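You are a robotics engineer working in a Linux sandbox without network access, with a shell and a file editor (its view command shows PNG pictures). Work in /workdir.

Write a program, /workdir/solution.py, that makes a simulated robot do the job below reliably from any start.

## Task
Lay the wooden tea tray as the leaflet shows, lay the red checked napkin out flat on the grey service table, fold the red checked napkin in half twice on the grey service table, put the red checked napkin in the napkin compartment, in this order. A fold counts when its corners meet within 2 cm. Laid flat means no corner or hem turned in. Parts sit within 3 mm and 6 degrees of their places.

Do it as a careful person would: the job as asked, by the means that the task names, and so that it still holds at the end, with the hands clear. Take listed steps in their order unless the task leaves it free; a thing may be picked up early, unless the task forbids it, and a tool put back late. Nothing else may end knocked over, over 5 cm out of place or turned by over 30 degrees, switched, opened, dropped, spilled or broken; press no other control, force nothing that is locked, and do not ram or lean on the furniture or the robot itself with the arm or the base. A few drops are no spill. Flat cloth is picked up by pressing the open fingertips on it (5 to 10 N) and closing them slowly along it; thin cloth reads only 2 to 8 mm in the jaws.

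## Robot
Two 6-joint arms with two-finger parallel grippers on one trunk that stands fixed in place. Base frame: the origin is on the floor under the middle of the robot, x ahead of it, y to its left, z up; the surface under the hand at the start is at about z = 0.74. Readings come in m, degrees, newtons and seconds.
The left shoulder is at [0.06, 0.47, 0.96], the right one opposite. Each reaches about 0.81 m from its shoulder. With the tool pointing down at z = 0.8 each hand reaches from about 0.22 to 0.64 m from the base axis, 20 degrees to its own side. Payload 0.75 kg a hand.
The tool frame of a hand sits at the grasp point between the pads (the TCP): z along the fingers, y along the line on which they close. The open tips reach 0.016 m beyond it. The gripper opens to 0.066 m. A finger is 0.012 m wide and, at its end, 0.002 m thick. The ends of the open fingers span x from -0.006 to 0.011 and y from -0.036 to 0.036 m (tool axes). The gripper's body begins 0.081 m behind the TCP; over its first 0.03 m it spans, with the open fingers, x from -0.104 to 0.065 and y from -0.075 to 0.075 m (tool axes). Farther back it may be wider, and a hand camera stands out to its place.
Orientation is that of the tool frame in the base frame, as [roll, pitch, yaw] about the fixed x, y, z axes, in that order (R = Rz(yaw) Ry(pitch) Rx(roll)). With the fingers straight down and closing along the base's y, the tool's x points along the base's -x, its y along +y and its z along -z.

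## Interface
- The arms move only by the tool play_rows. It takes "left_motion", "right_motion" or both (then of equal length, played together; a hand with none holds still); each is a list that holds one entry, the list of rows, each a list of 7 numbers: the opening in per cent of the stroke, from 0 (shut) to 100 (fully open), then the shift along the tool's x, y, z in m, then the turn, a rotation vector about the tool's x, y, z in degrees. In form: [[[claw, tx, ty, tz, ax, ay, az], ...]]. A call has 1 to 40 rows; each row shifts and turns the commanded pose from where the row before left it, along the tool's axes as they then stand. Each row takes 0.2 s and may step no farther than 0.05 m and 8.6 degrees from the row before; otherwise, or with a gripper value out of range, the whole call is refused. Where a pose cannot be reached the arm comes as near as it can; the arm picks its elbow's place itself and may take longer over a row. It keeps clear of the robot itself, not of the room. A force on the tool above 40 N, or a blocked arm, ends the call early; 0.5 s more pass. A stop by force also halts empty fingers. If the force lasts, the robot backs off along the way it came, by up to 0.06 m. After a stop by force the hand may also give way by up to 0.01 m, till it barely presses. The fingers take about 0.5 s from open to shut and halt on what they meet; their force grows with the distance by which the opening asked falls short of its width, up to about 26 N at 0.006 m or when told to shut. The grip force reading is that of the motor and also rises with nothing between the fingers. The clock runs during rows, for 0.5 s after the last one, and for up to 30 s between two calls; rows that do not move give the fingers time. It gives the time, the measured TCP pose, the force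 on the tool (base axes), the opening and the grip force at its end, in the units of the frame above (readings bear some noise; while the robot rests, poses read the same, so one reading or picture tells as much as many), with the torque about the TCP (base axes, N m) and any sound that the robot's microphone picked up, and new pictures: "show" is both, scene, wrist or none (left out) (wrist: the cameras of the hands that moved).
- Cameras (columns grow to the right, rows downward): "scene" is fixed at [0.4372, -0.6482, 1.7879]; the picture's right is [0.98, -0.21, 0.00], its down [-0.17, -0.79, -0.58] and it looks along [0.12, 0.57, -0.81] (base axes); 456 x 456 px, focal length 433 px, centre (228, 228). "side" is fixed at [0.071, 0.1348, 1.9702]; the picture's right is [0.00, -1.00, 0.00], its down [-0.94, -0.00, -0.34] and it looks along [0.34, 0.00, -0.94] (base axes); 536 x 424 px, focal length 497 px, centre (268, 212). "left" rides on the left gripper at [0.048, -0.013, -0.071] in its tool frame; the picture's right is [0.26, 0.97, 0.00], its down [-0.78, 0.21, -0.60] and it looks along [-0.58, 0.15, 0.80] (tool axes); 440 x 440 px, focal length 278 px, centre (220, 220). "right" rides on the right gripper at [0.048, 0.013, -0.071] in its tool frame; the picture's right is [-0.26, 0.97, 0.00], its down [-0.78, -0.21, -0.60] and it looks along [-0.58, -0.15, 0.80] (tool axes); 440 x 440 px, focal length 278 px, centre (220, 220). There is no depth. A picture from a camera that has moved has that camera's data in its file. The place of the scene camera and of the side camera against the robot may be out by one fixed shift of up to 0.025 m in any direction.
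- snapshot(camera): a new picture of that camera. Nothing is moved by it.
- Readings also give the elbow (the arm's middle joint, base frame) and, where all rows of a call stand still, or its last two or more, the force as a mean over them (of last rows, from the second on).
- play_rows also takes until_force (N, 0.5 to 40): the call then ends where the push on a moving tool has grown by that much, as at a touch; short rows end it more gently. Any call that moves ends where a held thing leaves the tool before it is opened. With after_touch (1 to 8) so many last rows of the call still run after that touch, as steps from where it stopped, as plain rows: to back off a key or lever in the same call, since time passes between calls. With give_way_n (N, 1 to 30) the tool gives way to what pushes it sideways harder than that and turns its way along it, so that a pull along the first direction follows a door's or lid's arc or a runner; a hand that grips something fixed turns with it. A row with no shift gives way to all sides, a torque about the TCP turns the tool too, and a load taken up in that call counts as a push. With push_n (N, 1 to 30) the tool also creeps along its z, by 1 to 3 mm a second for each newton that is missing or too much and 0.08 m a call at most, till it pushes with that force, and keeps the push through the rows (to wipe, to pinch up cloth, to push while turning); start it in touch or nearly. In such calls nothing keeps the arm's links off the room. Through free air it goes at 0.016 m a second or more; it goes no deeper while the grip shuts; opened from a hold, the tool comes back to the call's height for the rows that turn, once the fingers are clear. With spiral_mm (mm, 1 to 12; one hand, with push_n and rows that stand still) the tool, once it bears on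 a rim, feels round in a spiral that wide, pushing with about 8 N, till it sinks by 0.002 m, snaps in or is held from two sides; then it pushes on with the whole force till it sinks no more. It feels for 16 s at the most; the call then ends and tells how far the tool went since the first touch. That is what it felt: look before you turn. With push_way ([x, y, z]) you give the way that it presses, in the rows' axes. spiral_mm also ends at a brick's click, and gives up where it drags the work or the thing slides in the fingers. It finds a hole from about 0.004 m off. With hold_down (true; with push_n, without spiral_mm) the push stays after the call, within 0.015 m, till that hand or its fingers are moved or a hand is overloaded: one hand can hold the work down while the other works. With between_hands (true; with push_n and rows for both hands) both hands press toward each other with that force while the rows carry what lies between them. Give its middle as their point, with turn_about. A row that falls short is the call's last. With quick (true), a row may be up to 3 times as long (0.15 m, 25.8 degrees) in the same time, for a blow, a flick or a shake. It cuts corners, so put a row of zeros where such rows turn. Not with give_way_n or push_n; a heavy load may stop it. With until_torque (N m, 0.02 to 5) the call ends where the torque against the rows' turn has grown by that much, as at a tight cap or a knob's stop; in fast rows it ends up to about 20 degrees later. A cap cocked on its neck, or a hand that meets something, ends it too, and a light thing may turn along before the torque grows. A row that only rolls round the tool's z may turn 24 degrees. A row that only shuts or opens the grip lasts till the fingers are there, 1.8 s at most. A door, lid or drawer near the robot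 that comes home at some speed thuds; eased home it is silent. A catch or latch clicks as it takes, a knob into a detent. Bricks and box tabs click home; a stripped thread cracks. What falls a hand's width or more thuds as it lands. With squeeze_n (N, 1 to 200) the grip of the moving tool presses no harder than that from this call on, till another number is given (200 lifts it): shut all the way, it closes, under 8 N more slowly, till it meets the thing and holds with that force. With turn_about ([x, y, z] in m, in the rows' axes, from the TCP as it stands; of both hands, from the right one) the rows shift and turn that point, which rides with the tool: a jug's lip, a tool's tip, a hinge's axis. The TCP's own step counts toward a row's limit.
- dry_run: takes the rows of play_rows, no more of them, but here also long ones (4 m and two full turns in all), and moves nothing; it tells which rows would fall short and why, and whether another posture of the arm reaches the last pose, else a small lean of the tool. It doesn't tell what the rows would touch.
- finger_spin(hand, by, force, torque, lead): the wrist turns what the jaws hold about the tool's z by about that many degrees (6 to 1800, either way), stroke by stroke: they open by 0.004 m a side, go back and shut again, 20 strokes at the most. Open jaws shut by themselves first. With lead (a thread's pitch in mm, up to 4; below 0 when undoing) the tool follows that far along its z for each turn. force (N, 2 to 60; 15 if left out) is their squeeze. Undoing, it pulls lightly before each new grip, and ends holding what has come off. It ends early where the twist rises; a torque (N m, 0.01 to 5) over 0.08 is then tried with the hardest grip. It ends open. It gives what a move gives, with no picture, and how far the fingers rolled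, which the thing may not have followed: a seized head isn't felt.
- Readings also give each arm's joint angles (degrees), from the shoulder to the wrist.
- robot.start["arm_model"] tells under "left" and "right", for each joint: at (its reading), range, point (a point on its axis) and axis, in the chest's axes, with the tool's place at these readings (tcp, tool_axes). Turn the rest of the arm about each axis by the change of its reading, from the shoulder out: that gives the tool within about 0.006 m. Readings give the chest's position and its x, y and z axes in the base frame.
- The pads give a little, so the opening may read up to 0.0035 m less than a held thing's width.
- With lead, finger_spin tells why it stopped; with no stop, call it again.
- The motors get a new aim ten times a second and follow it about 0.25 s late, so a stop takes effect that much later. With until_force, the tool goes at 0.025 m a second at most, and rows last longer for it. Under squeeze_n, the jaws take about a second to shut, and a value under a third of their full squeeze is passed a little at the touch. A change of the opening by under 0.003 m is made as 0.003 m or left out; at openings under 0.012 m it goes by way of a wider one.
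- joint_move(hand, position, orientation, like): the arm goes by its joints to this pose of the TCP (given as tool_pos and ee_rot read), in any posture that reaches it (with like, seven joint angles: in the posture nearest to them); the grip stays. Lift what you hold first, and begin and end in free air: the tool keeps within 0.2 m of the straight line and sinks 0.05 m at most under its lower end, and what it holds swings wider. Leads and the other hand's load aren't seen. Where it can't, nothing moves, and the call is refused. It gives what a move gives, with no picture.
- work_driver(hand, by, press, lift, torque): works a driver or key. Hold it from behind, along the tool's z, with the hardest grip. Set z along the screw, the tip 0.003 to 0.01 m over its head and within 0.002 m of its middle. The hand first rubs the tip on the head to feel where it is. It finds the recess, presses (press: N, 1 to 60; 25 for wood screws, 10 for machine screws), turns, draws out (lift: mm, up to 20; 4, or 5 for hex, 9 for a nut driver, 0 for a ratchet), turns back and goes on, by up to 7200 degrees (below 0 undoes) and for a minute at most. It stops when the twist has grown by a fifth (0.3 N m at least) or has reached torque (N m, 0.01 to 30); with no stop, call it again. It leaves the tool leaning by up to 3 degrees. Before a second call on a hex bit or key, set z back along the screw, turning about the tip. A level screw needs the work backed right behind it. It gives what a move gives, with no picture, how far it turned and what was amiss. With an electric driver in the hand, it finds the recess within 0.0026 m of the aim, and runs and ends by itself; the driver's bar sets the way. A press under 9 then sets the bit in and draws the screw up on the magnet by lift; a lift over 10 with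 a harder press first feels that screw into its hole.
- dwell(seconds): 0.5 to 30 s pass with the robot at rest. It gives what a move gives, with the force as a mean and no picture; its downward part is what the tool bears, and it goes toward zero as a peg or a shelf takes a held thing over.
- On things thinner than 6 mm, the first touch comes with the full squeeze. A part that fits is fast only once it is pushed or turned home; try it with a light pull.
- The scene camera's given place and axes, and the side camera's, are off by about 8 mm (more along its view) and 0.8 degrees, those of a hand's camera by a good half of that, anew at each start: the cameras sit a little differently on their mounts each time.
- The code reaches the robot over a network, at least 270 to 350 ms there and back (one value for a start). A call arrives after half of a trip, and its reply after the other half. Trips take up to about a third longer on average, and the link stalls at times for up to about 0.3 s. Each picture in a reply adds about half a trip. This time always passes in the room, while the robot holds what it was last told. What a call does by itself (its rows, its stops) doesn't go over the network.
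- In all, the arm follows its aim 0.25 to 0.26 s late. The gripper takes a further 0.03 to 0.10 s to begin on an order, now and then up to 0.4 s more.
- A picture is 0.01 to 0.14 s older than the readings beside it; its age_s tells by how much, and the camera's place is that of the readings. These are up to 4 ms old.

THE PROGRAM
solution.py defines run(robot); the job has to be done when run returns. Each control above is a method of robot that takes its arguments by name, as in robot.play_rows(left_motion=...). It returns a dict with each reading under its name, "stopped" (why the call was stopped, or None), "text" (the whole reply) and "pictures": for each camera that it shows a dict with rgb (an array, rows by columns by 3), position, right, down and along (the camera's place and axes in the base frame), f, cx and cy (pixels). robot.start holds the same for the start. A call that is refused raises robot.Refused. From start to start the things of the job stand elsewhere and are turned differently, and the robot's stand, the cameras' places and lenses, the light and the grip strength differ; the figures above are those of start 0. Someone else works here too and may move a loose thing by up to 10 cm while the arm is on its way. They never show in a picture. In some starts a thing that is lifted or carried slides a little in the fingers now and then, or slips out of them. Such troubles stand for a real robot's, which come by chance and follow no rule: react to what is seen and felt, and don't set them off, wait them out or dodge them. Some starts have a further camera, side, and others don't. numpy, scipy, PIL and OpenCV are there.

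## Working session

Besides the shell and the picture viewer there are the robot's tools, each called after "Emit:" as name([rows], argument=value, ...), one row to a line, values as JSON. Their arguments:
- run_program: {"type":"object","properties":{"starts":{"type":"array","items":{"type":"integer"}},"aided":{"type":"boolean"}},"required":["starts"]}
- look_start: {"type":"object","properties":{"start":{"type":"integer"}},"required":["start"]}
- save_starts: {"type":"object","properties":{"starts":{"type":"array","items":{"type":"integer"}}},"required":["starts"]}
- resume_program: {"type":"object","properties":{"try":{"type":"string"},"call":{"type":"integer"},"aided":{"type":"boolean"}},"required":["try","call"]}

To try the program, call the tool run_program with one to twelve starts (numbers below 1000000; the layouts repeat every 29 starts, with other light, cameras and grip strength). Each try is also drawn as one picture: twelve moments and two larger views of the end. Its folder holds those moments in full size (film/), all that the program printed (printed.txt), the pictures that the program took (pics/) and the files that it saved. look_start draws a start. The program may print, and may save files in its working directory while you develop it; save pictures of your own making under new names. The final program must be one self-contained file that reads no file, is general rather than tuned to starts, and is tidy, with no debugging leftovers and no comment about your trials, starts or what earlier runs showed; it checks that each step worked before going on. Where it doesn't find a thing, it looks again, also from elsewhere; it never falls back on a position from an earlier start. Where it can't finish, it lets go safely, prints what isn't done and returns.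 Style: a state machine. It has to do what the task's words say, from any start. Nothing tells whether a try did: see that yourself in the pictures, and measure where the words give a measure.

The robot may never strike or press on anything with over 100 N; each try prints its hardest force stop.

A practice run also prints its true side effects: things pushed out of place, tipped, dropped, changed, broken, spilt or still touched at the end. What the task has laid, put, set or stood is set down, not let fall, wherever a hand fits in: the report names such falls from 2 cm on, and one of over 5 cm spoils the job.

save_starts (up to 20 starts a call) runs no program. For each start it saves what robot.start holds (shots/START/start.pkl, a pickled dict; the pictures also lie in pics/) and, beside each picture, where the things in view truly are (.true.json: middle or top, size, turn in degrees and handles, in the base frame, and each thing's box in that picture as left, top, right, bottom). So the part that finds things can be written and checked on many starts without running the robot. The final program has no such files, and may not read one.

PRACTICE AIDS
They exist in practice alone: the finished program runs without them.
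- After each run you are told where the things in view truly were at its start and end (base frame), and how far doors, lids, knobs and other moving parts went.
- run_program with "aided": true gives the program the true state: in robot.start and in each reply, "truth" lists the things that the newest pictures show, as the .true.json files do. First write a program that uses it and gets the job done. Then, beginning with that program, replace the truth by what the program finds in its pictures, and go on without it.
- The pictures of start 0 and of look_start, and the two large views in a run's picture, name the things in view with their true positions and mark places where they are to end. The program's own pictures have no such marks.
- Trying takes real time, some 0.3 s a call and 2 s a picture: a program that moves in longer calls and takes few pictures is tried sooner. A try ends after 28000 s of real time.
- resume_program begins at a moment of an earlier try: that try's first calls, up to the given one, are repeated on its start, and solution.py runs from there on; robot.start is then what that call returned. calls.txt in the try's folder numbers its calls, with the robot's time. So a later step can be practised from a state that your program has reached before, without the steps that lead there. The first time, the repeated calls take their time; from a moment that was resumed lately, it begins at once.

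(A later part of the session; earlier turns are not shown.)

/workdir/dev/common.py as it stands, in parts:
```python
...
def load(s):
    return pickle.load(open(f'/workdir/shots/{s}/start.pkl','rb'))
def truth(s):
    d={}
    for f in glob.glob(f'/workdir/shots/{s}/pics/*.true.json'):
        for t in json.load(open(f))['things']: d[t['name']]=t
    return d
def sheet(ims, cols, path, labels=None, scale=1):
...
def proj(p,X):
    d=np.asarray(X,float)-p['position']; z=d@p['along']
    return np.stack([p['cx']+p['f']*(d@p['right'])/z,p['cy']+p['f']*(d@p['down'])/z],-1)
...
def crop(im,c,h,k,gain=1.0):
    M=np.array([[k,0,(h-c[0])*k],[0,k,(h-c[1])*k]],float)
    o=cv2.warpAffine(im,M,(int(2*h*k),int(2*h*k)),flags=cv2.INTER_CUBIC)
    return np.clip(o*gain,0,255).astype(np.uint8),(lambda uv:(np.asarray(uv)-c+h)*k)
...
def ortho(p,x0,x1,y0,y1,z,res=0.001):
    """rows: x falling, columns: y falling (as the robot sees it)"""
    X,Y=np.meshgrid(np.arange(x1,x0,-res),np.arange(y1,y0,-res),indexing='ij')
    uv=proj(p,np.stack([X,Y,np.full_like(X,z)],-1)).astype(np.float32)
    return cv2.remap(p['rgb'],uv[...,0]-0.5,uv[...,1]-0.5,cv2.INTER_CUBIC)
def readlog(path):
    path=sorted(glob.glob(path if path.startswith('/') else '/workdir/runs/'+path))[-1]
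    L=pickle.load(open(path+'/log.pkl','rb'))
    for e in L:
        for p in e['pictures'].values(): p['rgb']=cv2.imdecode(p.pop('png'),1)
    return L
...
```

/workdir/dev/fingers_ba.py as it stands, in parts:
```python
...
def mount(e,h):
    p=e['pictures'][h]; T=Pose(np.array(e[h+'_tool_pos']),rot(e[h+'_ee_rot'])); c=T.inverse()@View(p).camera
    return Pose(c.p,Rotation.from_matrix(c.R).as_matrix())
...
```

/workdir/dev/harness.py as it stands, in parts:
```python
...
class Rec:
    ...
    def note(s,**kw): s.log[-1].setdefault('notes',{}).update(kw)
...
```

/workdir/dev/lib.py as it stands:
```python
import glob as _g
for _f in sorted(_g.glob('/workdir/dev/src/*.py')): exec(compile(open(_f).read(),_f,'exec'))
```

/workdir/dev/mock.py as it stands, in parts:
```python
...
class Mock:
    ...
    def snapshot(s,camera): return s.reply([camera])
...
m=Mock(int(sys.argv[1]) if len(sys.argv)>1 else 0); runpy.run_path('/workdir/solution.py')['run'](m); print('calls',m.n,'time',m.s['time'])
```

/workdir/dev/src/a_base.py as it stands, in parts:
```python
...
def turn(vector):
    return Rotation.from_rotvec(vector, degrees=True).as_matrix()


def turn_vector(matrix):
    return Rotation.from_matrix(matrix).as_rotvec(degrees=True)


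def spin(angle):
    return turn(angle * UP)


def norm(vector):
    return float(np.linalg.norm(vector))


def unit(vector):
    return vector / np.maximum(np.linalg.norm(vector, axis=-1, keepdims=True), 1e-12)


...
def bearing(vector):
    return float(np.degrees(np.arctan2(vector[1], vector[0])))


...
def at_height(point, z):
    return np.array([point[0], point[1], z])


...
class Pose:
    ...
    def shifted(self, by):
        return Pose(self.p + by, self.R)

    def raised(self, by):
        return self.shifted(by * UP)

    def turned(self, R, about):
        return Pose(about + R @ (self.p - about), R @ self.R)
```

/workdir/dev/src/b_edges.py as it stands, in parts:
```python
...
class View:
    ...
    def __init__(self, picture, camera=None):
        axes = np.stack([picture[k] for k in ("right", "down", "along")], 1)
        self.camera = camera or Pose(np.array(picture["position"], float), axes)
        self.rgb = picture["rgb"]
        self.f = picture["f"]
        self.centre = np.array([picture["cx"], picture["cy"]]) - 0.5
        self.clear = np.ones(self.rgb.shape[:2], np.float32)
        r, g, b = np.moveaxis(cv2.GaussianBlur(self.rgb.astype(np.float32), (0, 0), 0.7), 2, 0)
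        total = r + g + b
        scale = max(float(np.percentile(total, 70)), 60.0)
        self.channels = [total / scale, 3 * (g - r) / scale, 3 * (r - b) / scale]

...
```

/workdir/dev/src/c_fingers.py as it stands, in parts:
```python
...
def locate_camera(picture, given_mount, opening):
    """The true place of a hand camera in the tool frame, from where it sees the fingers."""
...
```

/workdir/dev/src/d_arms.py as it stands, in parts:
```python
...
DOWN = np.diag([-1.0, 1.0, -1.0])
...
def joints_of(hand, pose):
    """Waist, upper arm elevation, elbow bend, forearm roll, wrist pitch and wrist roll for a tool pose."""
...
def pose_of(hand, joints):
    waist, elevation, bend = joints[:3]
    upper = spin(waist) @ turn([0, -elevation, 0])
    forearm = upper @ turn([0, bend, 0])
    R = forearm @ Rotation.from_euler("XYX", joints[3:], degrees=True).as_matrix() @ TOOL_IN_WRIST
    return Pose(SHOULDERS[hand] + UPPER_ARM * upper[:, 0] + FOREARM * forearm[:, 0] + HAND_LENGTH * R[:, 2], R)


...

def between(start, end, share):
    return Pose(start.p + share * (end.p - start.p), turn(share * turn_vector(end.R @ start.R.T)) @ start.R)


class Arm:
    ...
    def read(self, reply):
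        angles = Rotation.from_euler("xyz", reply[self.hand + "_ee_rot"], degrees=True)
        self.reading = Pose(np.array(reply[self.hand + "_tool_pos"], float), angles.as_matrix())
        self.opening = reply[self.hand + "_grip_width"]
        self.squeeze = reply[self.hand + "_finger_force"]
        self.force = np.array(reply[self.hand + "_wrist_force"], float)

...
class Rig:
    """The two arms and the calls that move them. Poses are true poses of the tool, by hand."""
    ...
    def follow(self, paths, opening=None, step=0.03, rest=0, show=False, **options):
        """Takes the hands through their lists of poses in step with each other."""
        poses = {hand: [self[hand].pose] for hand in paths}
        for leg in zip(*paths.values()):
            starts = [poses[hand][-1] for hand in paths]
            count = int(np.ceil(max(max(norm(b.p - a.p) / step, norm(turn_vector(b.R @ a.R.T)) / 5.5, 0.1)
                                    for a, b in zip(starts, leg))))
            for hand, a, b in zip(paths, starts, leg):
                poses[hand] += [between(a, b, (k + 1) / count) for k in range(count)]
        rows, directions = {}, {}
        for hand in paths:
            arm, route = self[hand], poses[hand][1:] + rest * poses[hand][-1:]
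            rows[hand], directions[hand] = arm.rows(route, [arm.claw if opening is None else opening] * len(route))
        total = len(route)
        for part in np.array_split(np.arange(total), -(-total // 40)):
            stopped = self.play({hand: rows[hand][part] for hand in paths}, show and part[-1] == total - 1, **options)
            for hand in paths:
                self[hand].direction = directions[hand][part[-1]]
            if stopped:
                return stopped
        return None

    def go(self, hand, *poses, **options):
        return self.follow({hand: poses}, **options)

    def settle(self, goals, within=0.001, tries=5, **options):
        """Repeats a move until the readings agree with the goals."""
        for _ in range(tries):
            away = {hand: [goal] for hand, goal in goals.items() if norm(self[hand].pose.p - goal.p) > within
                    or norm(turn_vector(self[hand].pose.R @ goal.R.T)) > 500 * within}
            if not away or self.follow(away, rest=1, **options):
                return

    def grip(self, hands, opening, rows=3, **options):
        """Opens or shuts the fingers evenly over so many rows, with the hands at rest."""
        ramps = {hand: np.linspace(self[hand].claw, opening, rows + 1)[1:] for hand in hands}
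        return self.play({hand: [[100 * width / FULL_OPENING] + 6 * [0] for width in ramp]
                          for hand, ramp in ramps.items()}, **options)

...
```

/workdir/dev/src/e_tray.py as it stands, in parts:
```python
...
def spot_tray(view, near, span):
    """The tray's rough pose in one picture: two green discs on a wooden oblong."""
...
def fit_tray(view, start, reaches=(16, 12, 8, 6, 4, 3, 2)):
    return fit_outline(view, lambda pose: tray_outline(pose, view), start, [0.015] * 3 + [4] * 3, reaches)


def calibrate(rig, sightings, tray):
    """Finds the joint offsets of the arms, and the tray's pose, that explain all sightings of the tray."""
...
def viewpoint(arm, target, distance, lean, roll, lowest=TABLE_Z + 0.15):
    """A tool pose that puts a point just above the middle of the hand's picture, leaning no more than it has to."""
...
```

```bash
cd /workdir/dev; python3 - <<'E'
p='/workdir/dev/src/d_arms.py'; s=open(p).read()
s=s.replace('''def between(start, end, share):
    return Pose(start.p + share * (end.p - start.p), turn(share * turn_vector(end.R @ start.R.T)) @ start.R)
''','''def between(hand, start, end, share):
    """A pose on the straight way between two; wide turns go the way round that the wrist allows."""
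    point, change = start.p + share * (end.p - start.p), turn_vector(end.R @ start.R.T)
    first, last = joints_of(hand, start), joints_of(hand, end)
    if norm(change) > 60 or abs(last[5] - first[5]) > 120:
        return Pose(point, pose_of(hand, first + share * (last - first)).R)
    return Pose(point, turn(share * change) @ start.R)


def fine_enough(poses, step):
    return all(norm(b.p - a.p) <= step and norm(turn_vector(b.R @ a.R.T)) <= 6 for a, b in zip(poses, poses[1:]))
''')
s=s.replace('''            starts = [poses[hand][-1] for hand in paths]
            count = int(np.ceil(max(max(norm(b.p - a.p) / step, norm(turn_vector(b.R @ a.R.T)) / 5.5, 0.1)
                                    for a, b in zip(starts, leg))))
            for hand, a, b in zip(paths, starts, leg):
                poses[hand] += [between(a, b, (k + 1) / count) for k in range(count)]
''','''            count = 1
            while True:
                legs = {hand: [between(hand, poses[hand][-1], end, share) for share in np.linspace(0, 1, count + 1)]
                        for hand, end in zip(paths, leg)}
                if count > 120 or all(fine_enough(part, step) for part in legs.values()):
                    break
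                count += 1 + count // 4
            for hand in paths:
                poses[hand] += legs[hand][1:]
''')
open(p,'w').write(s)
E
cat > src/y_job.py <<'E'


# ---------------------------------------------------------------- the job

HOME = {"left": Pose(np.array([0.33, 0.40, 1.08]), turn([0, 15, 0]) @ DOWN),
        "right": Pose(np.array([0.30, -0.33, 1.05]), turn([0, 12, 0]) @ DOWN)}
PARKED = {"left": Pose(np.array([0.30, 0.44, 1.0]), DOWN), "right": Pose(np.array([0.27, -0.50, 1.0]), DOWN)}
TRAY_VIEWS = {"right": [(0.28, 0, 60), (0.22, 20, 20), (0.22, 0, -25), (0.28, 0, -70)],
              "left": [(0.36, 35, -60), (0.42, 20, 0), (0.34, 35, 60), (0.30, 40, 125)]}


class Job:
    def __init__(self, robot):
        self.rig = Rig(robot)
        self.tray = None

    def survey(self):
        """Finds the tray, and with it the true places of the hand cameras and the arms' joint offsets."""
        rig, sightings, mounts = self.rig, [], {hand: [] for hand in HANDS}

        def sight(hand):
            arm = rig[hand]
            mounts[hand].append(locate_camera(rig.views[hand].picture, arm.given_mount, FULL_OPENING))
            arm.mount = max(mounts[hand], key=lambda found: found[1])[0]
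            view = arm.view(rig.views[hand].picture)
            near, span = (np.array([0.45, -0.25]), 0.25) if self.tray is None else (self.tray.p, 0.08)
            fit = fit_tray(view, spot_tray(view, near, span))
            print(hand, 'tray', fit.support, fit.seen, mounts[hand][-1][1])
            if fit.support > 0.8 and fit.seen > 0.3:
                sightings.append((hand, arm.reading, view, fit))
                start = self.tray or Pose(at_height(fit.pose.p, TABLE_Z), spin(bearing(fit.pose.R[:, 0])))
                self.tray = calibrate(rig, sightings, start)

        rig.follow({hand: [HOME[hand]] for hand in HANDS}, opening=FULL_OPENING, rest=1, show=True)
        sight("right")
        for hand, views in TRAY_VIEWS.items():
            for distance, lean, roll in views:
                pose = viewpoint(rig[hand], self.tray([0.05, 0, 0.01]), distance, lean, roll)
                if pose:
                    rig.go(hand, pose, rest=1, show=True)
                    sight(hand)
            rig.go(hand, rig[hand].pose.raised(0.04), PARKED[hand])
E
sed -i 's/        self.rgb = picture\["rgb"\]/        self.picture, self.rgb = picture, picture["rgb"]/' src/b_edges.py
cat > xp.py <<'E'
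"""cloth experiments"""
from lib import *
import os
np.set_printoptions(precision=3,suppress=True)
def start_no(): 
    import re; m=re.search(r'start(\d+)',os.getcwd()); return int(m.group(1)) if m else 8
def level_axes(forward,lean):
    """closing axis level; tool leans so that the fingers point along `forward` (bearing)"""
    return spin(forward)@turn([0,-lean,0])@DOWN
def tip_pose(point,R): return Pose(point-R@TIP,R)
class X(Job):
    def __init__(s,robot):
        super().__init__(robot); s.r=robot
    def N(s): return s.r.truth['red checked napkin']
    def C(s): return np.array(s.N()['own_corners'])
    def snap(s,tag):
        s.r.tag=tag
        for c in ('side','scene'):
            if c in s.r.start['pictures']: s.r.snapshot(camera=c)
        C=s.C(); d=lambda i,j:round(norm(C[i]-C[j])*1000)
        print(tag,C[:,:2].tolist(),'top',s.N()['top_z'],'open',s.N()['lies_open'],'d',[d(0,1),d(1,2),d(2,3),d(3,0),d(0,2),d(1,3)])
    def state(s,tag,hands,stop=None):
        print(' ',tag,*[(h[0],'tip %s'%((s.rig[h].pose(TIP)-[0,0,.74])*1000).round(1),s.rig[h].opening,s.rig[h].squeeze,'F%.0f'%s.rig[h].force[2]) for h in hands],(stop or '')[:70])
    def pinch(s,G,width=0.04,push=7,rows=8,tag='pinch'):
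        """G: hand -> pose with the tips on the table plane"""
        rig=s.rig; s.r.tag=tag
        rig.follow({h:[G[h].raised(.08),G[h].raised(.02)] for h in G},opening=width,rest=1,show=True)
        rig.settle({h:G[h].raised(.009) for h in G},within=.0012,tries=3)
        s.state('above',G); print('    err',[((rig[h].pose.p-G[h].raised(.009).p)*1000).round(1) for h in G],[turn_vector(rig[h].pose.R@G[h].R.T).round(1) for h in G])
        way=list(map(float,next(iter(G.values())).R.T@-UP))
        st=rig.grip(G,width,5,push_n=push,push_way=way,show=True); s.state('press',G,st)
        st=rig.grip(G,0,rows,push_n=push,push_way=way); s.state('close',G,st)
        st=rig.grip(G,0,3,show=True); s.state('shut',G,st)
        return all(rig[h].opening>.0007 for h in G)
    def hang_lay(s,G,way,tag,h=.19,back=.03,travel=.20,R=None):
        rig=s.rig; s.r.tag=tag
        P={k:Pose(at_height(rig[k].pose.p,G[k].p[2]),G[k].R) for k in G}
        def at(k,d,z,share=0):
            p=P[k].shifted(way*d).raised(z)
            return p if R is None else p.turned(turn(R[k]*share),p(TIP))
        st=rig.follow({k:[at(k,0,.03),at(k,-back,h)] for k in G},step=.02,rest=2,show=True); s.state('hang',G,st); s.snap(tag+' hang')
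        st=rig.follow({k:[at(k,-back+.3*travel,.135,.3),at(k,-back+.6*travel,.085,.6)] for k in G},step=.015,show=True); s.state('mid',G,st); s.snap(tag+' mid')
        st=rig.follow({k:[at(k,-back+.85*travel,.04,.85),at(k,-back+travel,.012,1)] for k in G},step=.015,rest=1,show=True); s.state('low',G,st); s.snap(tag+' low')
        rig.grip(G,.03,3,show=True)
        st=rig.follow({k:[at(k,-back+travel+.02,.05,1),at(k,-back+travel,.16,1)] for k in G},step=.02,rest=1,show=True)
        rig.follow({k:[PARKED[k]] for k in G}); s.snap(tag+' done')
    def calib(s):
        s.survey(); T=s.r.truth.get('wooden tea tray')
        for h in HANDS: print(h,s.rig[h].offsets,s.rig[h].shift*1000)
        print('tray',(s.tray.p-T['centre'])[:2]*1000,bearing(s.tray.R[:,0])); s.r.note(cal={h:(s.rig[h].offsets,s.rig[h].shift,s.rig[h].mount.p,s.rig[h].mount.R) for h in HANDS},tray=(s.tray.p,s.tray.R))
    def restore(s,run):
        import pickle,glob
        L=pickle.load(open(glob.glob(f'/workdir/runs/{run}_start{start_no()}')[0]+'/log.pkl','rb'))
        n=[e['notes'] for e in L if 'cal' in e.get('notes',{})][-1]
        for h in HANDS: a=s.rig[h]; a.offsets,a.shift,p,R=n['cal'][h]; a.mount=Pose(p,R)
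        s.tray=Pose(*n['tray']); s.r.note(**n)
E
cat > ../solution.py <<'E'
import sys; sys.path.insert(0,'/workdir/dev')
from harness import wrap as hwrap
from xp import *
def main(robot):
    s=X(robot); s.calib(); rig=s.rig; k=start_no()
    s.snap('start'); C=s.C(); C[:,2]=TABLE_Z
    o=np.argsort(C[:,1]); ML,MR=C[o[2:]].mean(0),C[o[:2]].mean(0); v=unit(ML-MR); u=np.cross(v,UP)
    width,push,lean={8:(.04,7,0),9:(.03,7,0),15:(.04,5,0),17:(.04,7,15),21:(.05,7,0),25:(.025,9,0)}[k%29]
    G={'left':tip_pose(ML-.02*v,level_axes(bearing(-v),lean)),'right':tip_pose(MR+.02*v,level_axes(bearing(v),lean))}
    ok=s.pinch(G,width,push); s.snap('pinched')
    s.hang_lay(G,-u,'F1',back=.05)
    C=s.C(); C[:,2]=TABLE_Z; o=np.argsort(C[:,1]); A,B=C[o[2:]].mean(0),C[o[:2]].mean(0); v=unit(A-B); u=np.cross(v,UP)
    M=(A+B)/2-.08*u
    G={'left':tip_pose(M,level_axes(bearing(u),0))}
    ok=s.pinch(G,width,push,tag='pinch2'); s.snap('pinched2')
    s.hang_lay(G,v,'F2',back=.02)
    print('done')
run=hwrap(main)
E
python3 mock.py 8; cat /tmp/mock/out.txt | head -30
```

```text
Traceback (most recent call last):
  File "/workdir/dev/harness.py", line 27, in run
    try: fn(r)
         ~~^^^
  File "/workdir/solution.py", line 5, in main
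    s=X(robot); s.calib(); rig=s.rig; k=start_no()
                ~~~~~~~^^
  File "/workdir/dev/xp.py", line 48, in calib
    s.survey(); T=s.r.truth.get('wooden tea tray')
    ~~~~~~~~^^
  File "/workdir/dev/src/y_job.py", line 38, in survey
    pose = viewpoint(rig[hand], self.tray([0.05, 0, 0.01]), distance, lean, roll)
                                ~~~~~~~~~^^^^^^^^^^^^^^^^^
TypeError: 'NoneType' object is not callable
TypeError: 'NoneType' object is not callable | real 0
calls 1 time 3.2
right tray 0.25742574257425743 0.9181818181818182 0.9423076923076923
Traceback (most recent call last):
  File "/workdir/dev/harness.py", line 27, in run
    try: fn(r)
         ~~^^^
  File "/workdir/solution.py", line 5, in main
    s=X(robot); s.calib(); rig=s.rig; k=start_no()
                ~~~~~~~^^
  File "/workdir/dev/xp.py", line 48, in calib
    s.survey(); T=s.r.truth.get('wooden tea tray')
    ~~~~~~~~^^
  File "/workdir/dev/src/y_job.py", line 38, in survey
    pose = viewpoint(rig[hand], self.tray([0.05, 0, 0.01]), distance, lean, roll)
                                ~~~~~~~~~^^^^^^^^^^^^^^^^^
TypeError: 'NoneType' object is not callable
```

```bash
cd /workdir/dev; sed -i "s|        s.survey(); T=s.r.truth.get('wooden tea tray')|        if os.getcwd()=='/tmp/mock': s.tray=Pose(np.array([.44,-.28,.74]))\n        s.survey(); T=s.r.truth.get('wooden tea tray')|" xp.py; python3 mock.py 8 2>&1 | tail -8
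```

```text
done | real 4
calls 59 time 104.80000000000003
```

Emit:
run_program(starts=[8,9,15,17,21,25], aided=true)

```text
start 8: the program ran to its end; ended at 133 s after 59 calls; force stops 0; side effects: none; picture: runs/008_start8/film.png
truly, at the start (base frame, m): small steel teapot middle [0.56, 0.443, 0.78], turned 32.0 degrees; tea infuser middle [0.292, 0.388, 0.764], turned -69.0 degrees; teapot lid middle [0.387, 0.442, 0.755], turned -68.0 degrees; clay cup middle [0.42, 0.318, 0.771], turned -158.0 degrees; red checked napkin middle [0.433, 0.08, 0.741], its own corners [[0.254, 0.235, 0.741], [0.279, -0.087, 0.741], [0.601, -0.069, 0.744], [0.576, 0.253, 0.741]], 100% lying open; grey service table top [0.52, 0.04, 0.74], turned -90.0 degrees; napkin compartment top [0.319, -0.305, 0.746], turned -90.0 degrees; wooden tea tray middle [0.388, -0.305, 0.753], turned -90.0 degrees
truly, at the end (base frame, m): small steel teapot middle [0.56, 0.443, 0.78], turned 32.0 degrees; tea infuser middle [0.292, 0.389, 0.764], turned -69.0 degrees; teapot lid middle [0.387, 0.442, 0.755], turned -68.0 degrees; clay cup middle [0.42, 0.318, 0.771], turned -158.0 degrees; red checked napkin middle [0.331, 0.239, 0.753], its own corners [[0.235, 0.179, 0.741], [0.308, 0.122, 0.741], [0.43, 0.179, 0.741], [0.309, 0.24, 0.74]], 30% lying open; grey service table top [0.52, 0.04, 0.74], turned -90.0 degrees; napkin compartment top [0.319, -0.305, 0.746], turned -90.0 degrees; wooden tea tray middle [0.388, -0.305, 0.753], turned -90.0 degrees; arm hub middle [0.445, -0.825, 0.752], turned -90.0 degrees
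done | real 446

start 9: the program ran to its end; ended at 135 s after 58 calls; force stops 0; side effects: none; picture: runs/008_start9/film.png
truly, at the start (base frame, m): small steel teapot middle [0.533, 0.534, 0.78], turned -125.0 degrees; tea infuser middle [0.425, 0.307, 0.764], turned 35.0 degrees; teapot lid middle [0.285, 0.337, 0.755], turned 0.0 degrees; clay cup middle [0.36, 0.516, 0.771], turned 153.0 degrees; red checked napkin middle [0.439, 0.065, 0.74], its own corners [[0.236, 0.186, 0.741], [0.317, -0.126, 0.741], [0.631, -0.052, 0.741], [0.55, 0.261, 0.741]], 100% lying open; grey service table top [0.57, 0.09, 0.74], turned -90.0 degrees; napkin compartment top [0.369, -0.255, 0.746], turned -90.0 degrees; wooden tea tray middle [0.438, -0.255, 0.753], turned -90.0 degrees
truly, at the end (base frame, m): small steel teapot middle [0.533, 0.534, 0.78], turned -125.0 degrees; tea infuser middle [0.425, 0.307, 0.764], turned 35.0 degrees; teapot lid middle [0.285, 0.337, 0.755], turned 0.0 degrees; clay cup middle [0.36, 0.516, 0.771], turned 153.0 degrees; red checked napkin middle [0.447, 0.06, 0.741], its own corners [[0.239, 0.162, 0.741], [0.333, -0.132, 0.741], [0.644, -0.046, 0.741], [0.545, 0.262, 0.741]], 100% lying open; grey service table top [0.57, 0.09, 0.74], turned -90.0 degrees; napkin compartment top [0.369, -0.255, 0.746], turned -90.0 degrees; wooden tea tray middle [0.438, -0.255, 0.753], turned -90.0 degrees; locking collar middle [0.405, -0.82, 0.747], turned -90.0 degrees; arm hub middle [0.495, -0.775, 0.752], turned -90.0 degrees
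done | real 298

start 15: the program ran to its end; ended at 134 s after 58 calls; force stops 0; side effects: none; picture: runs/008_start15/film.png
truly, at the start (base frame, m): small steel teapot middle [0.591, 0.38, 0.78], turned -140.0 degrees; tea infuser middle [0.345, 0.328, 0.764], turned -103.0 degrees; teapot lid middle [0.457, 0.404, 0.755], turned -177.0 degrees; clay cup middle [0.439, 0.546, 0.771], turned 44.0 degrees; red checked napkin middle [0.467, 0.069, 0.74], its own corners [[0.267, 0.196, 0.741], [0.339, -0.119, 0.741], [0.655, -0.053, 0.746], [0.583, 0.262, 0.741]], 100% lying open; grey service table top [0.57, 0.09, 0.74], turned -90.0 degrees; napkin compartment top [0.369, -0.255, 0.746], turned -90.0 degrees; wooden tea tray middle [0.438, -0.255, 0.753], turned -90.0 degrees
truly, at the end (base frame, m): small steel teapot middle [0.591, 0.38, 0.78], turned -140.0 degrees; tea infuser middle [0.345, 0.328, 0.764], turned -103.0 degrees; teapot lid middle [0.457, 0.404, 0.755], turned -177.0 degrees; clay cup middle [0.439, 0.546, 0.771], turned 44.0 degrees; red checked napkin middle [0.371, 0.03, 0.743], its own corners [[0.383, 0.198, 0.741], [0.463, -0.085, 0.741], [0.503, -0.097, 0.741], [0.411, 0.209, 0.741]], 57% lying open; grey service table top [0.57, 0.09, 0.74], turned -90.0 degrees; napkin compartment top [0.369, -0.255, 0.746], turned -90.0 degrees; wooden tea tray middle [0.438, -0.255, 0.753], turned -90.0 degrees; locking collar middle [0.405, -0.82, 0.747], turned -90.0 degrees; arm hub middle [0.495, -0.775, 0.752], turned -90.0 degrees
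done | real 355

start 17: the program ran to its end; ended at 142 s after 57 calls; force stops 0; side effects: none; picture: runs/008_start17/film.png
truly, at the start (base frame, m): small steel teapot middle [0.604, 0.325, 0.78], turned -82.0 degrees; tea infuser middle [0.387, 0.353, 0.764], turned -89.0 degrees; teapot lid middle [0.368, 0.518, 0.755], turned 15.0 degrees; clay cup middle [0.497, 0.596, 0.771], turned 27.0 degrees; red checked napkin middle [0.412, 0.103, 0.74], its own corners [[0.209, 0.225, 0.74], [0.289, -0.088, 0.741], [0.604, -0.014, 0.741], [0.523, 0.299, 0.741]], 100% lying open; grey service table top [0.57, 0.09, 0.74], turned -90.0 degrees; napkin compartment top [0.369, -0.255, 0.746], turned -90.0 degrees; wooden tea tray middle [0.438, -0.255, 0.753], turned -90.0 degrees
truly, at the end (base frame, m): small steel teapot middle [0.604, 0.325, 0.78], turned -82.0 degrees; tea infuser middle [0.387, 0.353, 0.764], turned -89.0 degrees; teapot lid middle [0.368, 0.518, 0.755], turned 15.0 degrees; clay cup middle [0.497, 0.596, 0.771], turned 27.0 degrees; red checked napkin middle [0.35, 0.089, 0.753], its own corners [[0.269, 0.085, 0.741], [0.303, 0.037, 0.748], [0.349, 0.058, 0.757], [0.409, -0.008, 0.741]], 24% lying open; grey service table top [0.57, 0.09, 0.74], turned -90.0 degrees; napkin compartment top [0.369, -0.255, 0.746], turned -90.0 degrees; wooden tea tray middle [0.438, -0.255, 0.753], turned -90.0 degrees; locking collar middle [0.405, -0.82, 0.747], turned -90.0 degrees; arm hub middle [0.495, -0.775, 0.752], turned -90.0 degrees
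done | real 479

start 21: the program ran to its end; ended at 137 s after 59 calls; force stops 0; side effects: none; picture: runs/008_start21/film.png
truly, at the start (base frame, m): small steel teapot middle [0.552, 0.508, 0.78], turned -7.0 degrees; tea infuser middle [0.471, 0.34, 0.764], turned 47.0 degrees; teapot lid middle [0.632, 0.29, 0.755], turned 68.0 degrees; clay cup middle [0.289, 0.48, 0.771], turned 123.0 degrees; red checked napkin middle [0.453, 0.127, 0.74], its own corners [[0.279, 0.287, 0.741], [0.294, -0.035, 0.741], [0.617, -0.027, 0.741], [0.602, 0.296, 0.741]], 100% lying open; grey service table top [0.57, 0.09, 0.74], turned -90.0 degrees; napkin compartment top [0.369, -0.255, 0.746], turned -90.0 degrees; wooden tea tray middle [0.438, -0.255, 0.753], turned -90.0 degrees
truly, at the end (base frame, m): small steel teapot middle [0.552, 0.508, 0.78], turned -7.0 degrees; tea infuser middle [0.471, 0.34, 0.764], turned 47.0 degrees; teapot lid middle [0.632, 0.29, 0.755], turned 68.0 degrees; clay cup middle [0.289, 0.48, 0.771], turned 123.0 degrees; red checked napkin middle [0.353, 0.21, 0.756], its own corners [[0.353, 0.214, 0.741], [0.316, 0.08, 0.741], [0.429, 0.152, 0.743], [0.383, 0.203, 0.74]], 25% lying open; grey service table top [0.57, 0.09, 0.74], turned -90.0 degrees; napkin compartment top [0.369, -0.255, 0.746], turned -90.0 degrees; wooden tea tray middle [0.438, -0.255, 0.753], turned -90.0 degrees; locking collar middle [0.405, -0.82, 0.747], turned -90.0 degrees; arm hub middle [0.495, -0.775, 0.752], turned -90.0 degrees
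done | real 436

start 25: the program ran to its end; ended at 132 s after 57 calls; force stops 0; side effects: none; picture: runs/008_start25/film.png
truly, at the start (base frame, m): small steel teapot middle [0.621, 0.435, 0.78], turned 65.0 degrees; tea infuser middle [0.486, 0.322, 0.764], turned 172.0 degrees; teapot lid middle [0.316, 0.312, 0.755], turned 99.0 degrees; clay cup middle [0.493, 0.578, 0.771], turned -99.0 degrees; red checked napkin middle [0.468, 0.088, 0.74], its own corners [[0.337, 0.285, 0.741], [0.276, -0.033, 0.741], [0.592, -0.1, 0.741], [0.653, 0.217, 0.741]], 100% lying open; grey service table top [0.57, 0.09, 0.74], turned -90.0 degrees; napkin compartment top [0.369, -0.255, 0.746], turned -90.0 degrees; wooden tea tray middle [0.438, -0.255, 0.753], turned -90.0 degrees
truly, at the end (base frame, m): small steel teapot middle [0.621, 0.435, 0.78], turned 65.0 degrees; tea infuser middle [0.486, 0.322, 0.764], turned 172.0 degrees; teapot lid middle [0.316, 0.312, 0.755], turned 99.0 degrees; clay cup middle [0.493, 0.578, 0.771], turned -99.0 degrees; red checked napkin middle [0.472, 0.085, 0.741], its own corners [[0.338, 0.273, 0.741], [0.282, -0.031, 0.741], [0.594, -0.103, 0.741], [0.654, 0.215, 0.741]], 100% lying open; grey service table top [0.57, 0.09, 0.74], turned -90.0 degrees; napkin compartment top [0.369, -0.255, 0.746], turned -90.0 degrees; wooden tea tray middle [0.438, -0.255, 0.753], turned -90.0 degrees; locking collar middle [0.405, -0.82, 0.747], turned -90.0 degrees; arm hub middle [0.495, -0.775, 0.752], turned -90.0 degrees
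done | real 302
```

```bash
cd /workdir/dev; cut -c1-230 ../runs/008_start8/out.txt; for s in 9 15 17 21 25; do echo == $s; grep -E "^tray|press|shut|done \[|err" ../runs/008_start$s/out.txt | sed 's/array//g'| cut -c1-200; done
cat > show.py <<'E'
"""show.py RUN cam tag1,tag2 starts... : sheet of snapshots"""
import sys
from common import *
run,cam,tags=sys.argv[1:4]; ims=[]; lab=[]; tags=tags.split(',')
for s in sys.argv[4:]:
    L=readlog(f'{run}_start{s}')
    for t in tags:
        c=cam
        if ':' in t: c,t=t.split(':')
        k=-1
        if '#' in t: t,k=t.split('#'); k=int(k)
        es=[e for e in L if e['tag']==t and c in e['pictures']]
        if not es: ims.append(np.zeros((10,10,3),np.uint8)); lab.append(''); continue
        p=es[min(k,len(es)-1)]['pictures'][c]
        if c=='side': im=ortho(p,.17,.66,-.19,.39,.745,.0018)
        elif c=='scene':
            u=proj(p,[.42,.07,.8]); d=np.linalg.norm(p['position']-[.42,.07,.8]); h=p['f']*.27/d; im=crop(p['rgb'],u,h,150/h)[0]
        else: im=cv2.resize(p['rgb'],(300,300),interpolation=cv2.INTER_AREA)
        ims.append(np.clip(im*(110/max(im.mean(),40))**.7,0,255).astype(np.uint8)); lab.append(f'{s} {t}')
sheet(ims,len(tags) if len(tags)>2 else 4 if len(tags)==2 else 5,'/workdir/view/a.png',lab)
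E
python3 show.py 008 side "scene:F1 hang,F1 done,scene:F2 hang,scene:F2 low,F2 done" 8 15 17 21
```

```text
right tray 0.9947368421052631 0.8636363636363636 0.9711538461538461
right tray 1.0 0.7 0.9134615384615384
right tray 1.0 0.6772727272727272 0.9423076923076923
right tray 1.0 0.5727272727272728 0.9230769230769231
right tray 0.9862068965517241 0.6590909090909091 0.9230769230769231
left tray 0.9528795811518325 0.8681818181818182 0.7788461538461539
left tray 0.9947916666666666 0.8727272727272727 0.9326923076923077
left tray 0.9 0.7727272727272727 0.8942307692307693
left tray 1.0 0.7227272727272728 0.9903846153846154
left [ 0.768  0.766  0.59  -3.557 -0.668  4.034] [1.254 4.605 0.046]
right [ 0.283  0.059 -0.018  0.058  0.881 -0.17 ] [ 2.243 -2.329 -0.254]
tray [-1.295 -0.505] 0.11527380177258288
start [[0.254, 0.235], [0.279, -0.087], [0.601, -0.069], [0.576, 0.253]] top 0.745 open 1.0 d [323, 323, 323, 323, 461, 451]
  above ('l', 'tip [417.  224.7   8.7]', 0.04, 0.1, 'F0') ('r', 'tip [438.6 -56.6   8.6]', 0.04, 0.1, 'F-2') 
    err [array([ 0.5,  0.6, -0.3]), array([ 0.2,  1.4, -0.4])] [array([-0.1,  0.1,  0. ]), array([0.2, 0. , 0.1])]
  press ('l', 'tip [418.3 223.8   4.6]', 0.0402, 1.0, 'F14') ('r', 'tip [442.  -52.7   8.7]', 0.04, 0.0, 'F2') 
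  close ('l', 'tip [418.1 223.7   4.6]', 0.0046, 2.6, 'F8') ('r', 'tip [443.3 -48.3   3.3]', 0.0, 16.9, 'F9') 
  shut ('l', 'tip [418.2 223.7   4.6]', 0.0046, 2.3, 'F8') ('r', 'tip [443.4 -48.3   3.3]', 0.0, 16.8, 'F9') 
pinched [[0.274, 0.24], [0.292, -0.083], [0.601, -0.06], [0.553, 0.26]] top 0.757 open 0.95 d [324, 310, 324, 280, 444, 431]
  hang ('l', 'tip [466.2 230.6 182.7]', 0.002, 21.1, 'F-2') ('r', 'tip [473.  -68.1 160.9]', 0.0, 16.7, 'F-1') 
F1 hang [[0.503, 0.281], [0.299, 0.089], [0.586, 0.025], [0.476, 0.246]] top 0.933 open 0.51 d [284, 294, 250, 45, 273, 239]
  mid ('l', 'tip [349.5 215.1  88.2]', 0.002, 21.0, 'F-2') ('r', 'tip [370.2 -55.3  83.3]', 0.0, 16.6, 'F-2') 
F1 mid [[0.446, 0.268], [0.299, 0.089], [0.587, 0.041], [0.459, 0.213]] top 0.839 open 0.48 d [232, 292, 215, 58, 267, 203]
  low ('l', 'tip [270.8 212.5  13.3]', 0.002, 20.8, 'F2') ('r', 'tip [296.  -59.   13.4]', 0.0, 16.2, 'F2') 
F1 low [[0.384, 0.296], [0.298, 0.087], [0.563, 0.087], [0.409, 0.218]] top 0.769 open 0.5 d [226, 265, 202, 82, 275, 172]
F1 done [[0.383, 0.298], [0.298, 0.087], [0.563, 0.087], [0.41, 0.218]] top 0.77 open 0.5 d [227, 265, 201, 84, 277, 172]
  above ('l', 'tip [335.  156.2  10.2]', 0.04, 0.2, 'F-3') 
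    err [array([-0.1, -0.7,  1.2])] [array([-0.1, -0.2,  0.1])]
  press ('l', 'tip [337.3 154.4   5.8]', 0.04, 0.1, 'F4') 
  close ('l', 'tip [340.9 151.6   4.8]', 0.0018, 21.0, 'F8') 
  shut ('l', 'tip [340.9 151.5   4.8]', 0.0018, 21.3, 'F9') 
pinched2 [[0.38, 0.295], [0.298, 0.093], [0.561, 0.087], [0.412, 0.218]] top 0.768 open 0.48 d [218, 263, 198, 84, 276, 169]
  hang ('l', 'tip [341.5 135.2 171.1]', 0.0017, 20.7, 'F-3') 
F2 hang [[0.257, 0.166], [0.296, 0.093], [0.453, 0.169], [0.338, 0.176]] top 0.92 open 0.23 d [83, 174, 119, 87, 196, 98]
  mid ('l', 'tip [321.7 248.5  88.4]', 0.0017, 21.2, 'F-1') 
F2 mid [[0.25, 0.162], [0.298, 0.093], [0.45, 0.164], [0.322, 0.205]] top 0.838 open 0.29 d [84, 168, 134, 84, 200, 115]
  low ('l', 'tip [306.  327.9  10.8]', 0.0017, 21.2, 'F2') 
F2 low [[0.235, 0.179], [0.308, 0.122], [0.427, 0.177], [0.309, 0.24]] top 0.779 open 0.3 d [93, 131, 134, 96, 192, 118]
F2 done [[0.235, 0.179], [0.308, 0.122], [0.43, 0.179], [0.309, 0.24]] top 0.779 open 0.3 d [93, 135, 136, 96, 195, 118]
done
== 9
tray [-0.799  0.825] -0.2010007128412636
    err [([-1.6,  1.2,  0.2]), ([-0.1,  0.7, -1.4])] [([0.1, 0.1, 0. ]), ([0.3, 0.2, 0.2])]
  press ('l', 'tip [399.8 202.4   5.5]', 0.03, 0.0, 'F2') ('r', 'tip [471.8 -65.8   6.7]', 0.03, 0.0, 'F1') 
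  shut ('l', 'tip [399.9 200.5   0.8]', 0.0, 25.9, 'F10') ('r', 'tip [474.2 -62.6   2.5]', 0.0, 25.7, 'F10') 
F1 done [[0.244, 0.187], [0.33, -0.125], [0.636, -0.048], [0.551, 0.264]] top 0.742 open 1.0 d [324, 316, 323, 317, 457, 447]
    err [([-0.6,  0.6, -0.7])] [([ 0.3,  0.1, -0.1])]
  press ('l', 'tip [364.8  44.1   5.6]', 0.03, 0.2, 'F1') 
  shut ('l', 'tip [366.7  41.    1.6]', 0.0, 2.0, 'F10') 
F2 done [[0.239, 0.162], [0.333, -0.132], [0.644, -0.046], [0.545, 0.262]] top 0.751 open 1.0 d [309, 323, 324, 322, 455, 447]
== 15
tray [-0.298 -1.442] 0.13770967806966672
    err [([-0.5, -0.9, -0.3]), ([-0.1, -0.1, -0.8])] [([-0.3,  0. , -0.3]), ([ 0.1,  0. , -0.3])]
  press ('l', 'tip [429.4 208.3  -0.8]', 0.04, 0.7, 'F9') ('r', 'tip [493.4 -65.7   2.9]', 0.0403, 0.8, 'F10') 
  shut ('l', 'tip [428.7 207.6  -0.6]', 0.0019, 33.0, 'F6') ('r', 'tip [492.7 -63.4   2.8]', 0.0019, 33.0, 'F6') 
F1 done [[0.38, 0.214], [0.461, -0.078], [0.5, -0.089], [0.41, 0.222]] top 0.76 open 0.58 d [303, 41, 324, 31, 326, 304]
    err [([ 0.1,  0.1, -1.4])] [([-0.3,  0.1, -0.1])]
  press ('l', 'tip [363.8  41.3   6.5]', 0.0403, 0.1, 'F1') 
  shut ('l', 'tip [365.   40.3   0.6]', 0.0, 25.2, 'F8') 
F2 done [[0.383, 0.198], [0.463, -0.085], [0.503, -0.097], [0.411, 0.209]] top 0.763 open 0.57 d [294, 42, 320, 30, 318, 299]
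== 17
tray [1.241 2.134] 0.40785244537087717
    err [([ 2.1, -0.6,  1.9]), ([ 0.7,  0.6, -0.3])] [([-0.2, -0.4,  0.1]), ([ 0.3, -0.1, -0. ])]
  press ('l', 'tip [377.4 239.5   5.3]', 0.04, 0.1, 'F2') ('r', 'tip [441.9 -29.6   1.3]', 0.04, 0.6, 'F10') 
  shut ('l', 'tip [381.9 236.8  -0. ]', 0.0, 26.0, 'F14') ('r', 'tip [442.7 -27.4   1.3]', 0.0017, 33.1, 'F8') 
F1 done [[0.271, 0.102], [0.432, -0.072], [0.39, -0.125], [0.557, 0.117]] top 0.775 open 0.57 d [237, 68, 294, 286, 256, 227]
    err [([0.7, 0.5, 0.3])] [([-0. , -0.3,  0.2])]
  press ('l', 'tip [333.9   5.7   1.1]', 0.0398, 0.1, 'F10') 
  shut ('l', 'tip [333.4   3.5   1.1]', 0.0014, 32.8, 'F8') 
F2 done [[0.269, 0.085], [0.303, 0.037], [0.349, 0.058], [0.409, -0.008]] top 0.779 open 0.24 d [59, 51, 91, 168, 86, 115]
== 21
tray [ 1.051 -1.479] 0.29541172193110066
    err [([-0.7,  0.1, -0.7]), ([-3.1, -6.9,  4.7])] [([0. , 0.1, 0.1]), ([ 0.3, -0.6,  0. ])]
  press ('l', 'tip [441.9 270.8   0.7]', 0.0502, 0.5, 'F15') ('r', 'tip [450.9 -18.8   0.5]', 0.05, 0.1, 'F2') 
  shut ('l', 'tip [442.4 269.3   0.8]', 0.0019, 33.6, 'F8') ('r', 'tip [450.5 -16.3  -0.4]', 0.0019, 33.1, 'F8') 
F1 done [[0.431, 0.291], [0.438, -0.033], [0.441, -0.042], [0.437, 0.28]] top 0.756 open 0.53 d [324, 9, 322, 13, 333, 313]
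    err [([ 0.7, -1. ,  0.7])] [([-0.1,  0.1,  0.1])]
  press ('l', 'tip [359.4 119.4   1.5]', 0.05, 0.8, 'F12') 
  shut ('l', 'tip [361.7 118.5   1.6]', 0.0086, 31.4, 'F10') 
F2 done [[0.353, 0.214], [0.316, 0.08], [0.429, 0.152], [0.383, 0.203]] top 0.795 open 0.25 d [139, 134, 69, 32, 98, 140]
== 25
tray [-0.452 -3.629] 0.3828610457621952
    err [([ 0.3, -0.7, -0.2]), ([ 0.6, -0.7, -0.6])] [([-0.2,  0. ,  0.1]), ([-0.1,  0.1,  0.2])]
  press ('l', 'tip [493.  229.7  -0.1]', 0.0252, 0.3, 'F14') ('r', 'tip [439.6 -46.3   2.1]', 0.0252, 0.0, 'F13') 
  shut ('l', 'tip [493.8 229.2  -0.1]', 0.0, 6.4, 'F11') ('r', 'tip [439.6 -44.7   2. ]', 0.0, 8.7, 'F12') 
F1 done [[0.347, 0.285], [0.282, -0.032], [0.591, -0.102], [0.655, 0.215]] top 0.742 open 1.0 d [324, 317, 323, 316, 457, 447]
    err [([0.1, 2.1, 0.3])] [([0.1, 0.1, 0.3])]
  press ('l', 'tip [393.6 106.1  -0.4]', 0.0249, 0.1, 'F11') 
  shut ('l', 'tip [396.4 103.6  -0.3]', 0.0, 18.0, 'F10') 
F2 done [[0.338, 0.273], [0.282, -0.031], [0.594, -0.103], [0.654, 0.215]] top 0.753 open 1.0 d [309, 320, 324, 321, 455, 446]
```

View /workdir/view/a.png

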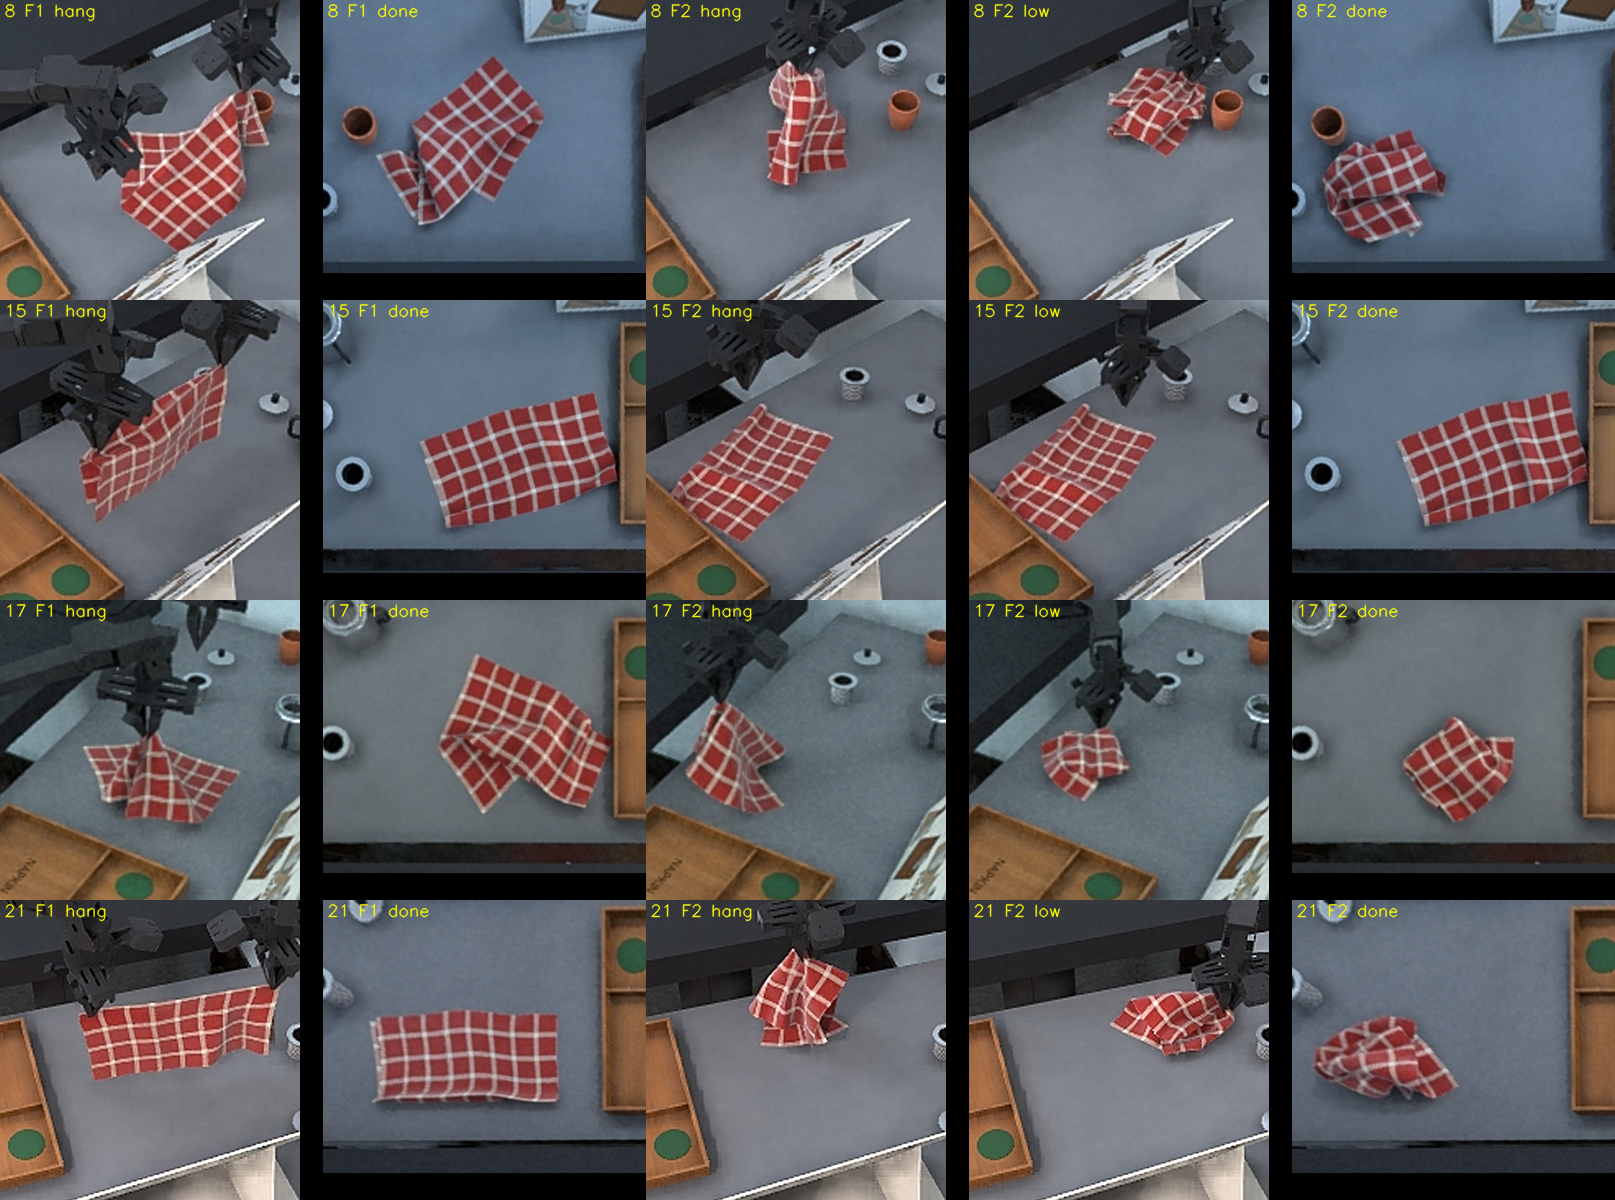

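```bash
cd /workdir/dev; for s in 15 21; do grep -E "^start|^pinched |F1 |hang|low" ../runs/008_start$s/out.txt | head -9| cut -c1-170; done; python3 show.py 008 left "pinch#1,pinch#2,right:pinch#1,right:pinch#2,F1#0" 15 21 25
```

```text
start [[0.267, 0.196], [0.339, -0.119], [0.655, -0.053], [0.583, 0.262]] top 0.746 open 1.0 d [323, 323, 323, 323, 461, 452]
pinched [[0.287, 0.201], [0.362, -0.115], [0.622, -0.063], [0.564, 0.255]] top 0.761 open 0.89 d [325, 265, 323, 282, 427, 422]
  hang ('l', 'tip [468.6 205.7 183.2]', 0.0019, 33.1, 'F-3') ('r', 'tip [485.8 -77.5 176.1]', 0.0019, 33.1, 'F0') 
F1 hang [[0.457, 0.225], [0.461, -0.08], [0.502, -0.098], [0.477, 0.221]] top 0.938 open 0.16 d [305, 45, 320, 23, 326, 301]
F1 mid [[0.395, 0.219], [0.455, -0.074], [0.518, -0.082], [0.422, 0.223]] top 0.845 open 0.36 d [299, 64, 320, 27, 325, 299]
  low ('l', 'tip [284.9 175.4  13. ]', 0.0019, 32.9, 'F1') ('r', 'tip [349.7 -99.8  13.1]', 0.0019, 33.3, 'F-2') 
F1 low [[0.384, 0.217], [0.455, -0.076], [0.49, -0.09], [0.416, 0.225]] top 0.767 open 0.53 d [301, 38, 324, 33, 325, 304]
F1 done [[0.38, 0.214], [0.461, -0.078], [0.5, -0.089], [0.41, 0.222]] top 0.76 open 0.58 d [303, 41, 324, 31, 326, 304]
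  hang ('l', 'tip [371.1  23.2 172.1]', 0.0, 25.2, 'F-1') 
start [[0.279, 0.287], [0.294, -0.035], [0.617, -0.027], [0.602, 0.296]] top 0.742 open 1.0 d [322, 323, 323, 323, 461, 452]
pinched [[0.303, 0.292], [0.309, -0.032], [0.595, -0.03], [0.584, 0.293]] top 0.757 open 0.92 d [324, 286, 323, 281, 435, 426]
  hang ('l', 'tip [482.8 253.4 184.9]', 0.0019, 33.2, 'F-1') ('r', 'tip [444.8 -37.6 169.6]', 0.0019, 33.6, 'F-1') 
F1 hang [[0.477, 0.283], [0.45, -0.038], [0.455, -0.044], [0.496, 0.263]] top 0.94 open 0.09 d [323, 9, 310, 28, 328, 305]
F1 mid [[0.433, 0.295], [0.446, -0.027], [0.461, -0.025], [0.437, 0.282]] top 0.843 open 0.27 d [322, 15, 308, 14, 321, 309]
  low ('l', 'tip [299.4 266.8  12.7]', 0.0019, 33.5, 'F4') ('r', 'tip [307.8 -29.6  11.4]', 0.0019, 33.3, 'F-1') 
F1 low [[0.431, 0.291], [0.439, -0.033], [0.443, -0.041], [0.437, 0.28]] top 0.767 open 0.49 d [324, 9, 321, 13, 332, 313]
F1 done [[0.431, 0.291], [0.438, -0.033], [0.441, -0.042], [0.437, 0.28]] top 0.756 open 0.53 d [324, 9, 322, 13, 333, 313]
  hang ('l', 'tip [360.7 102.3 179.4]', 0.0084, 30.4, 'F-3') 
```

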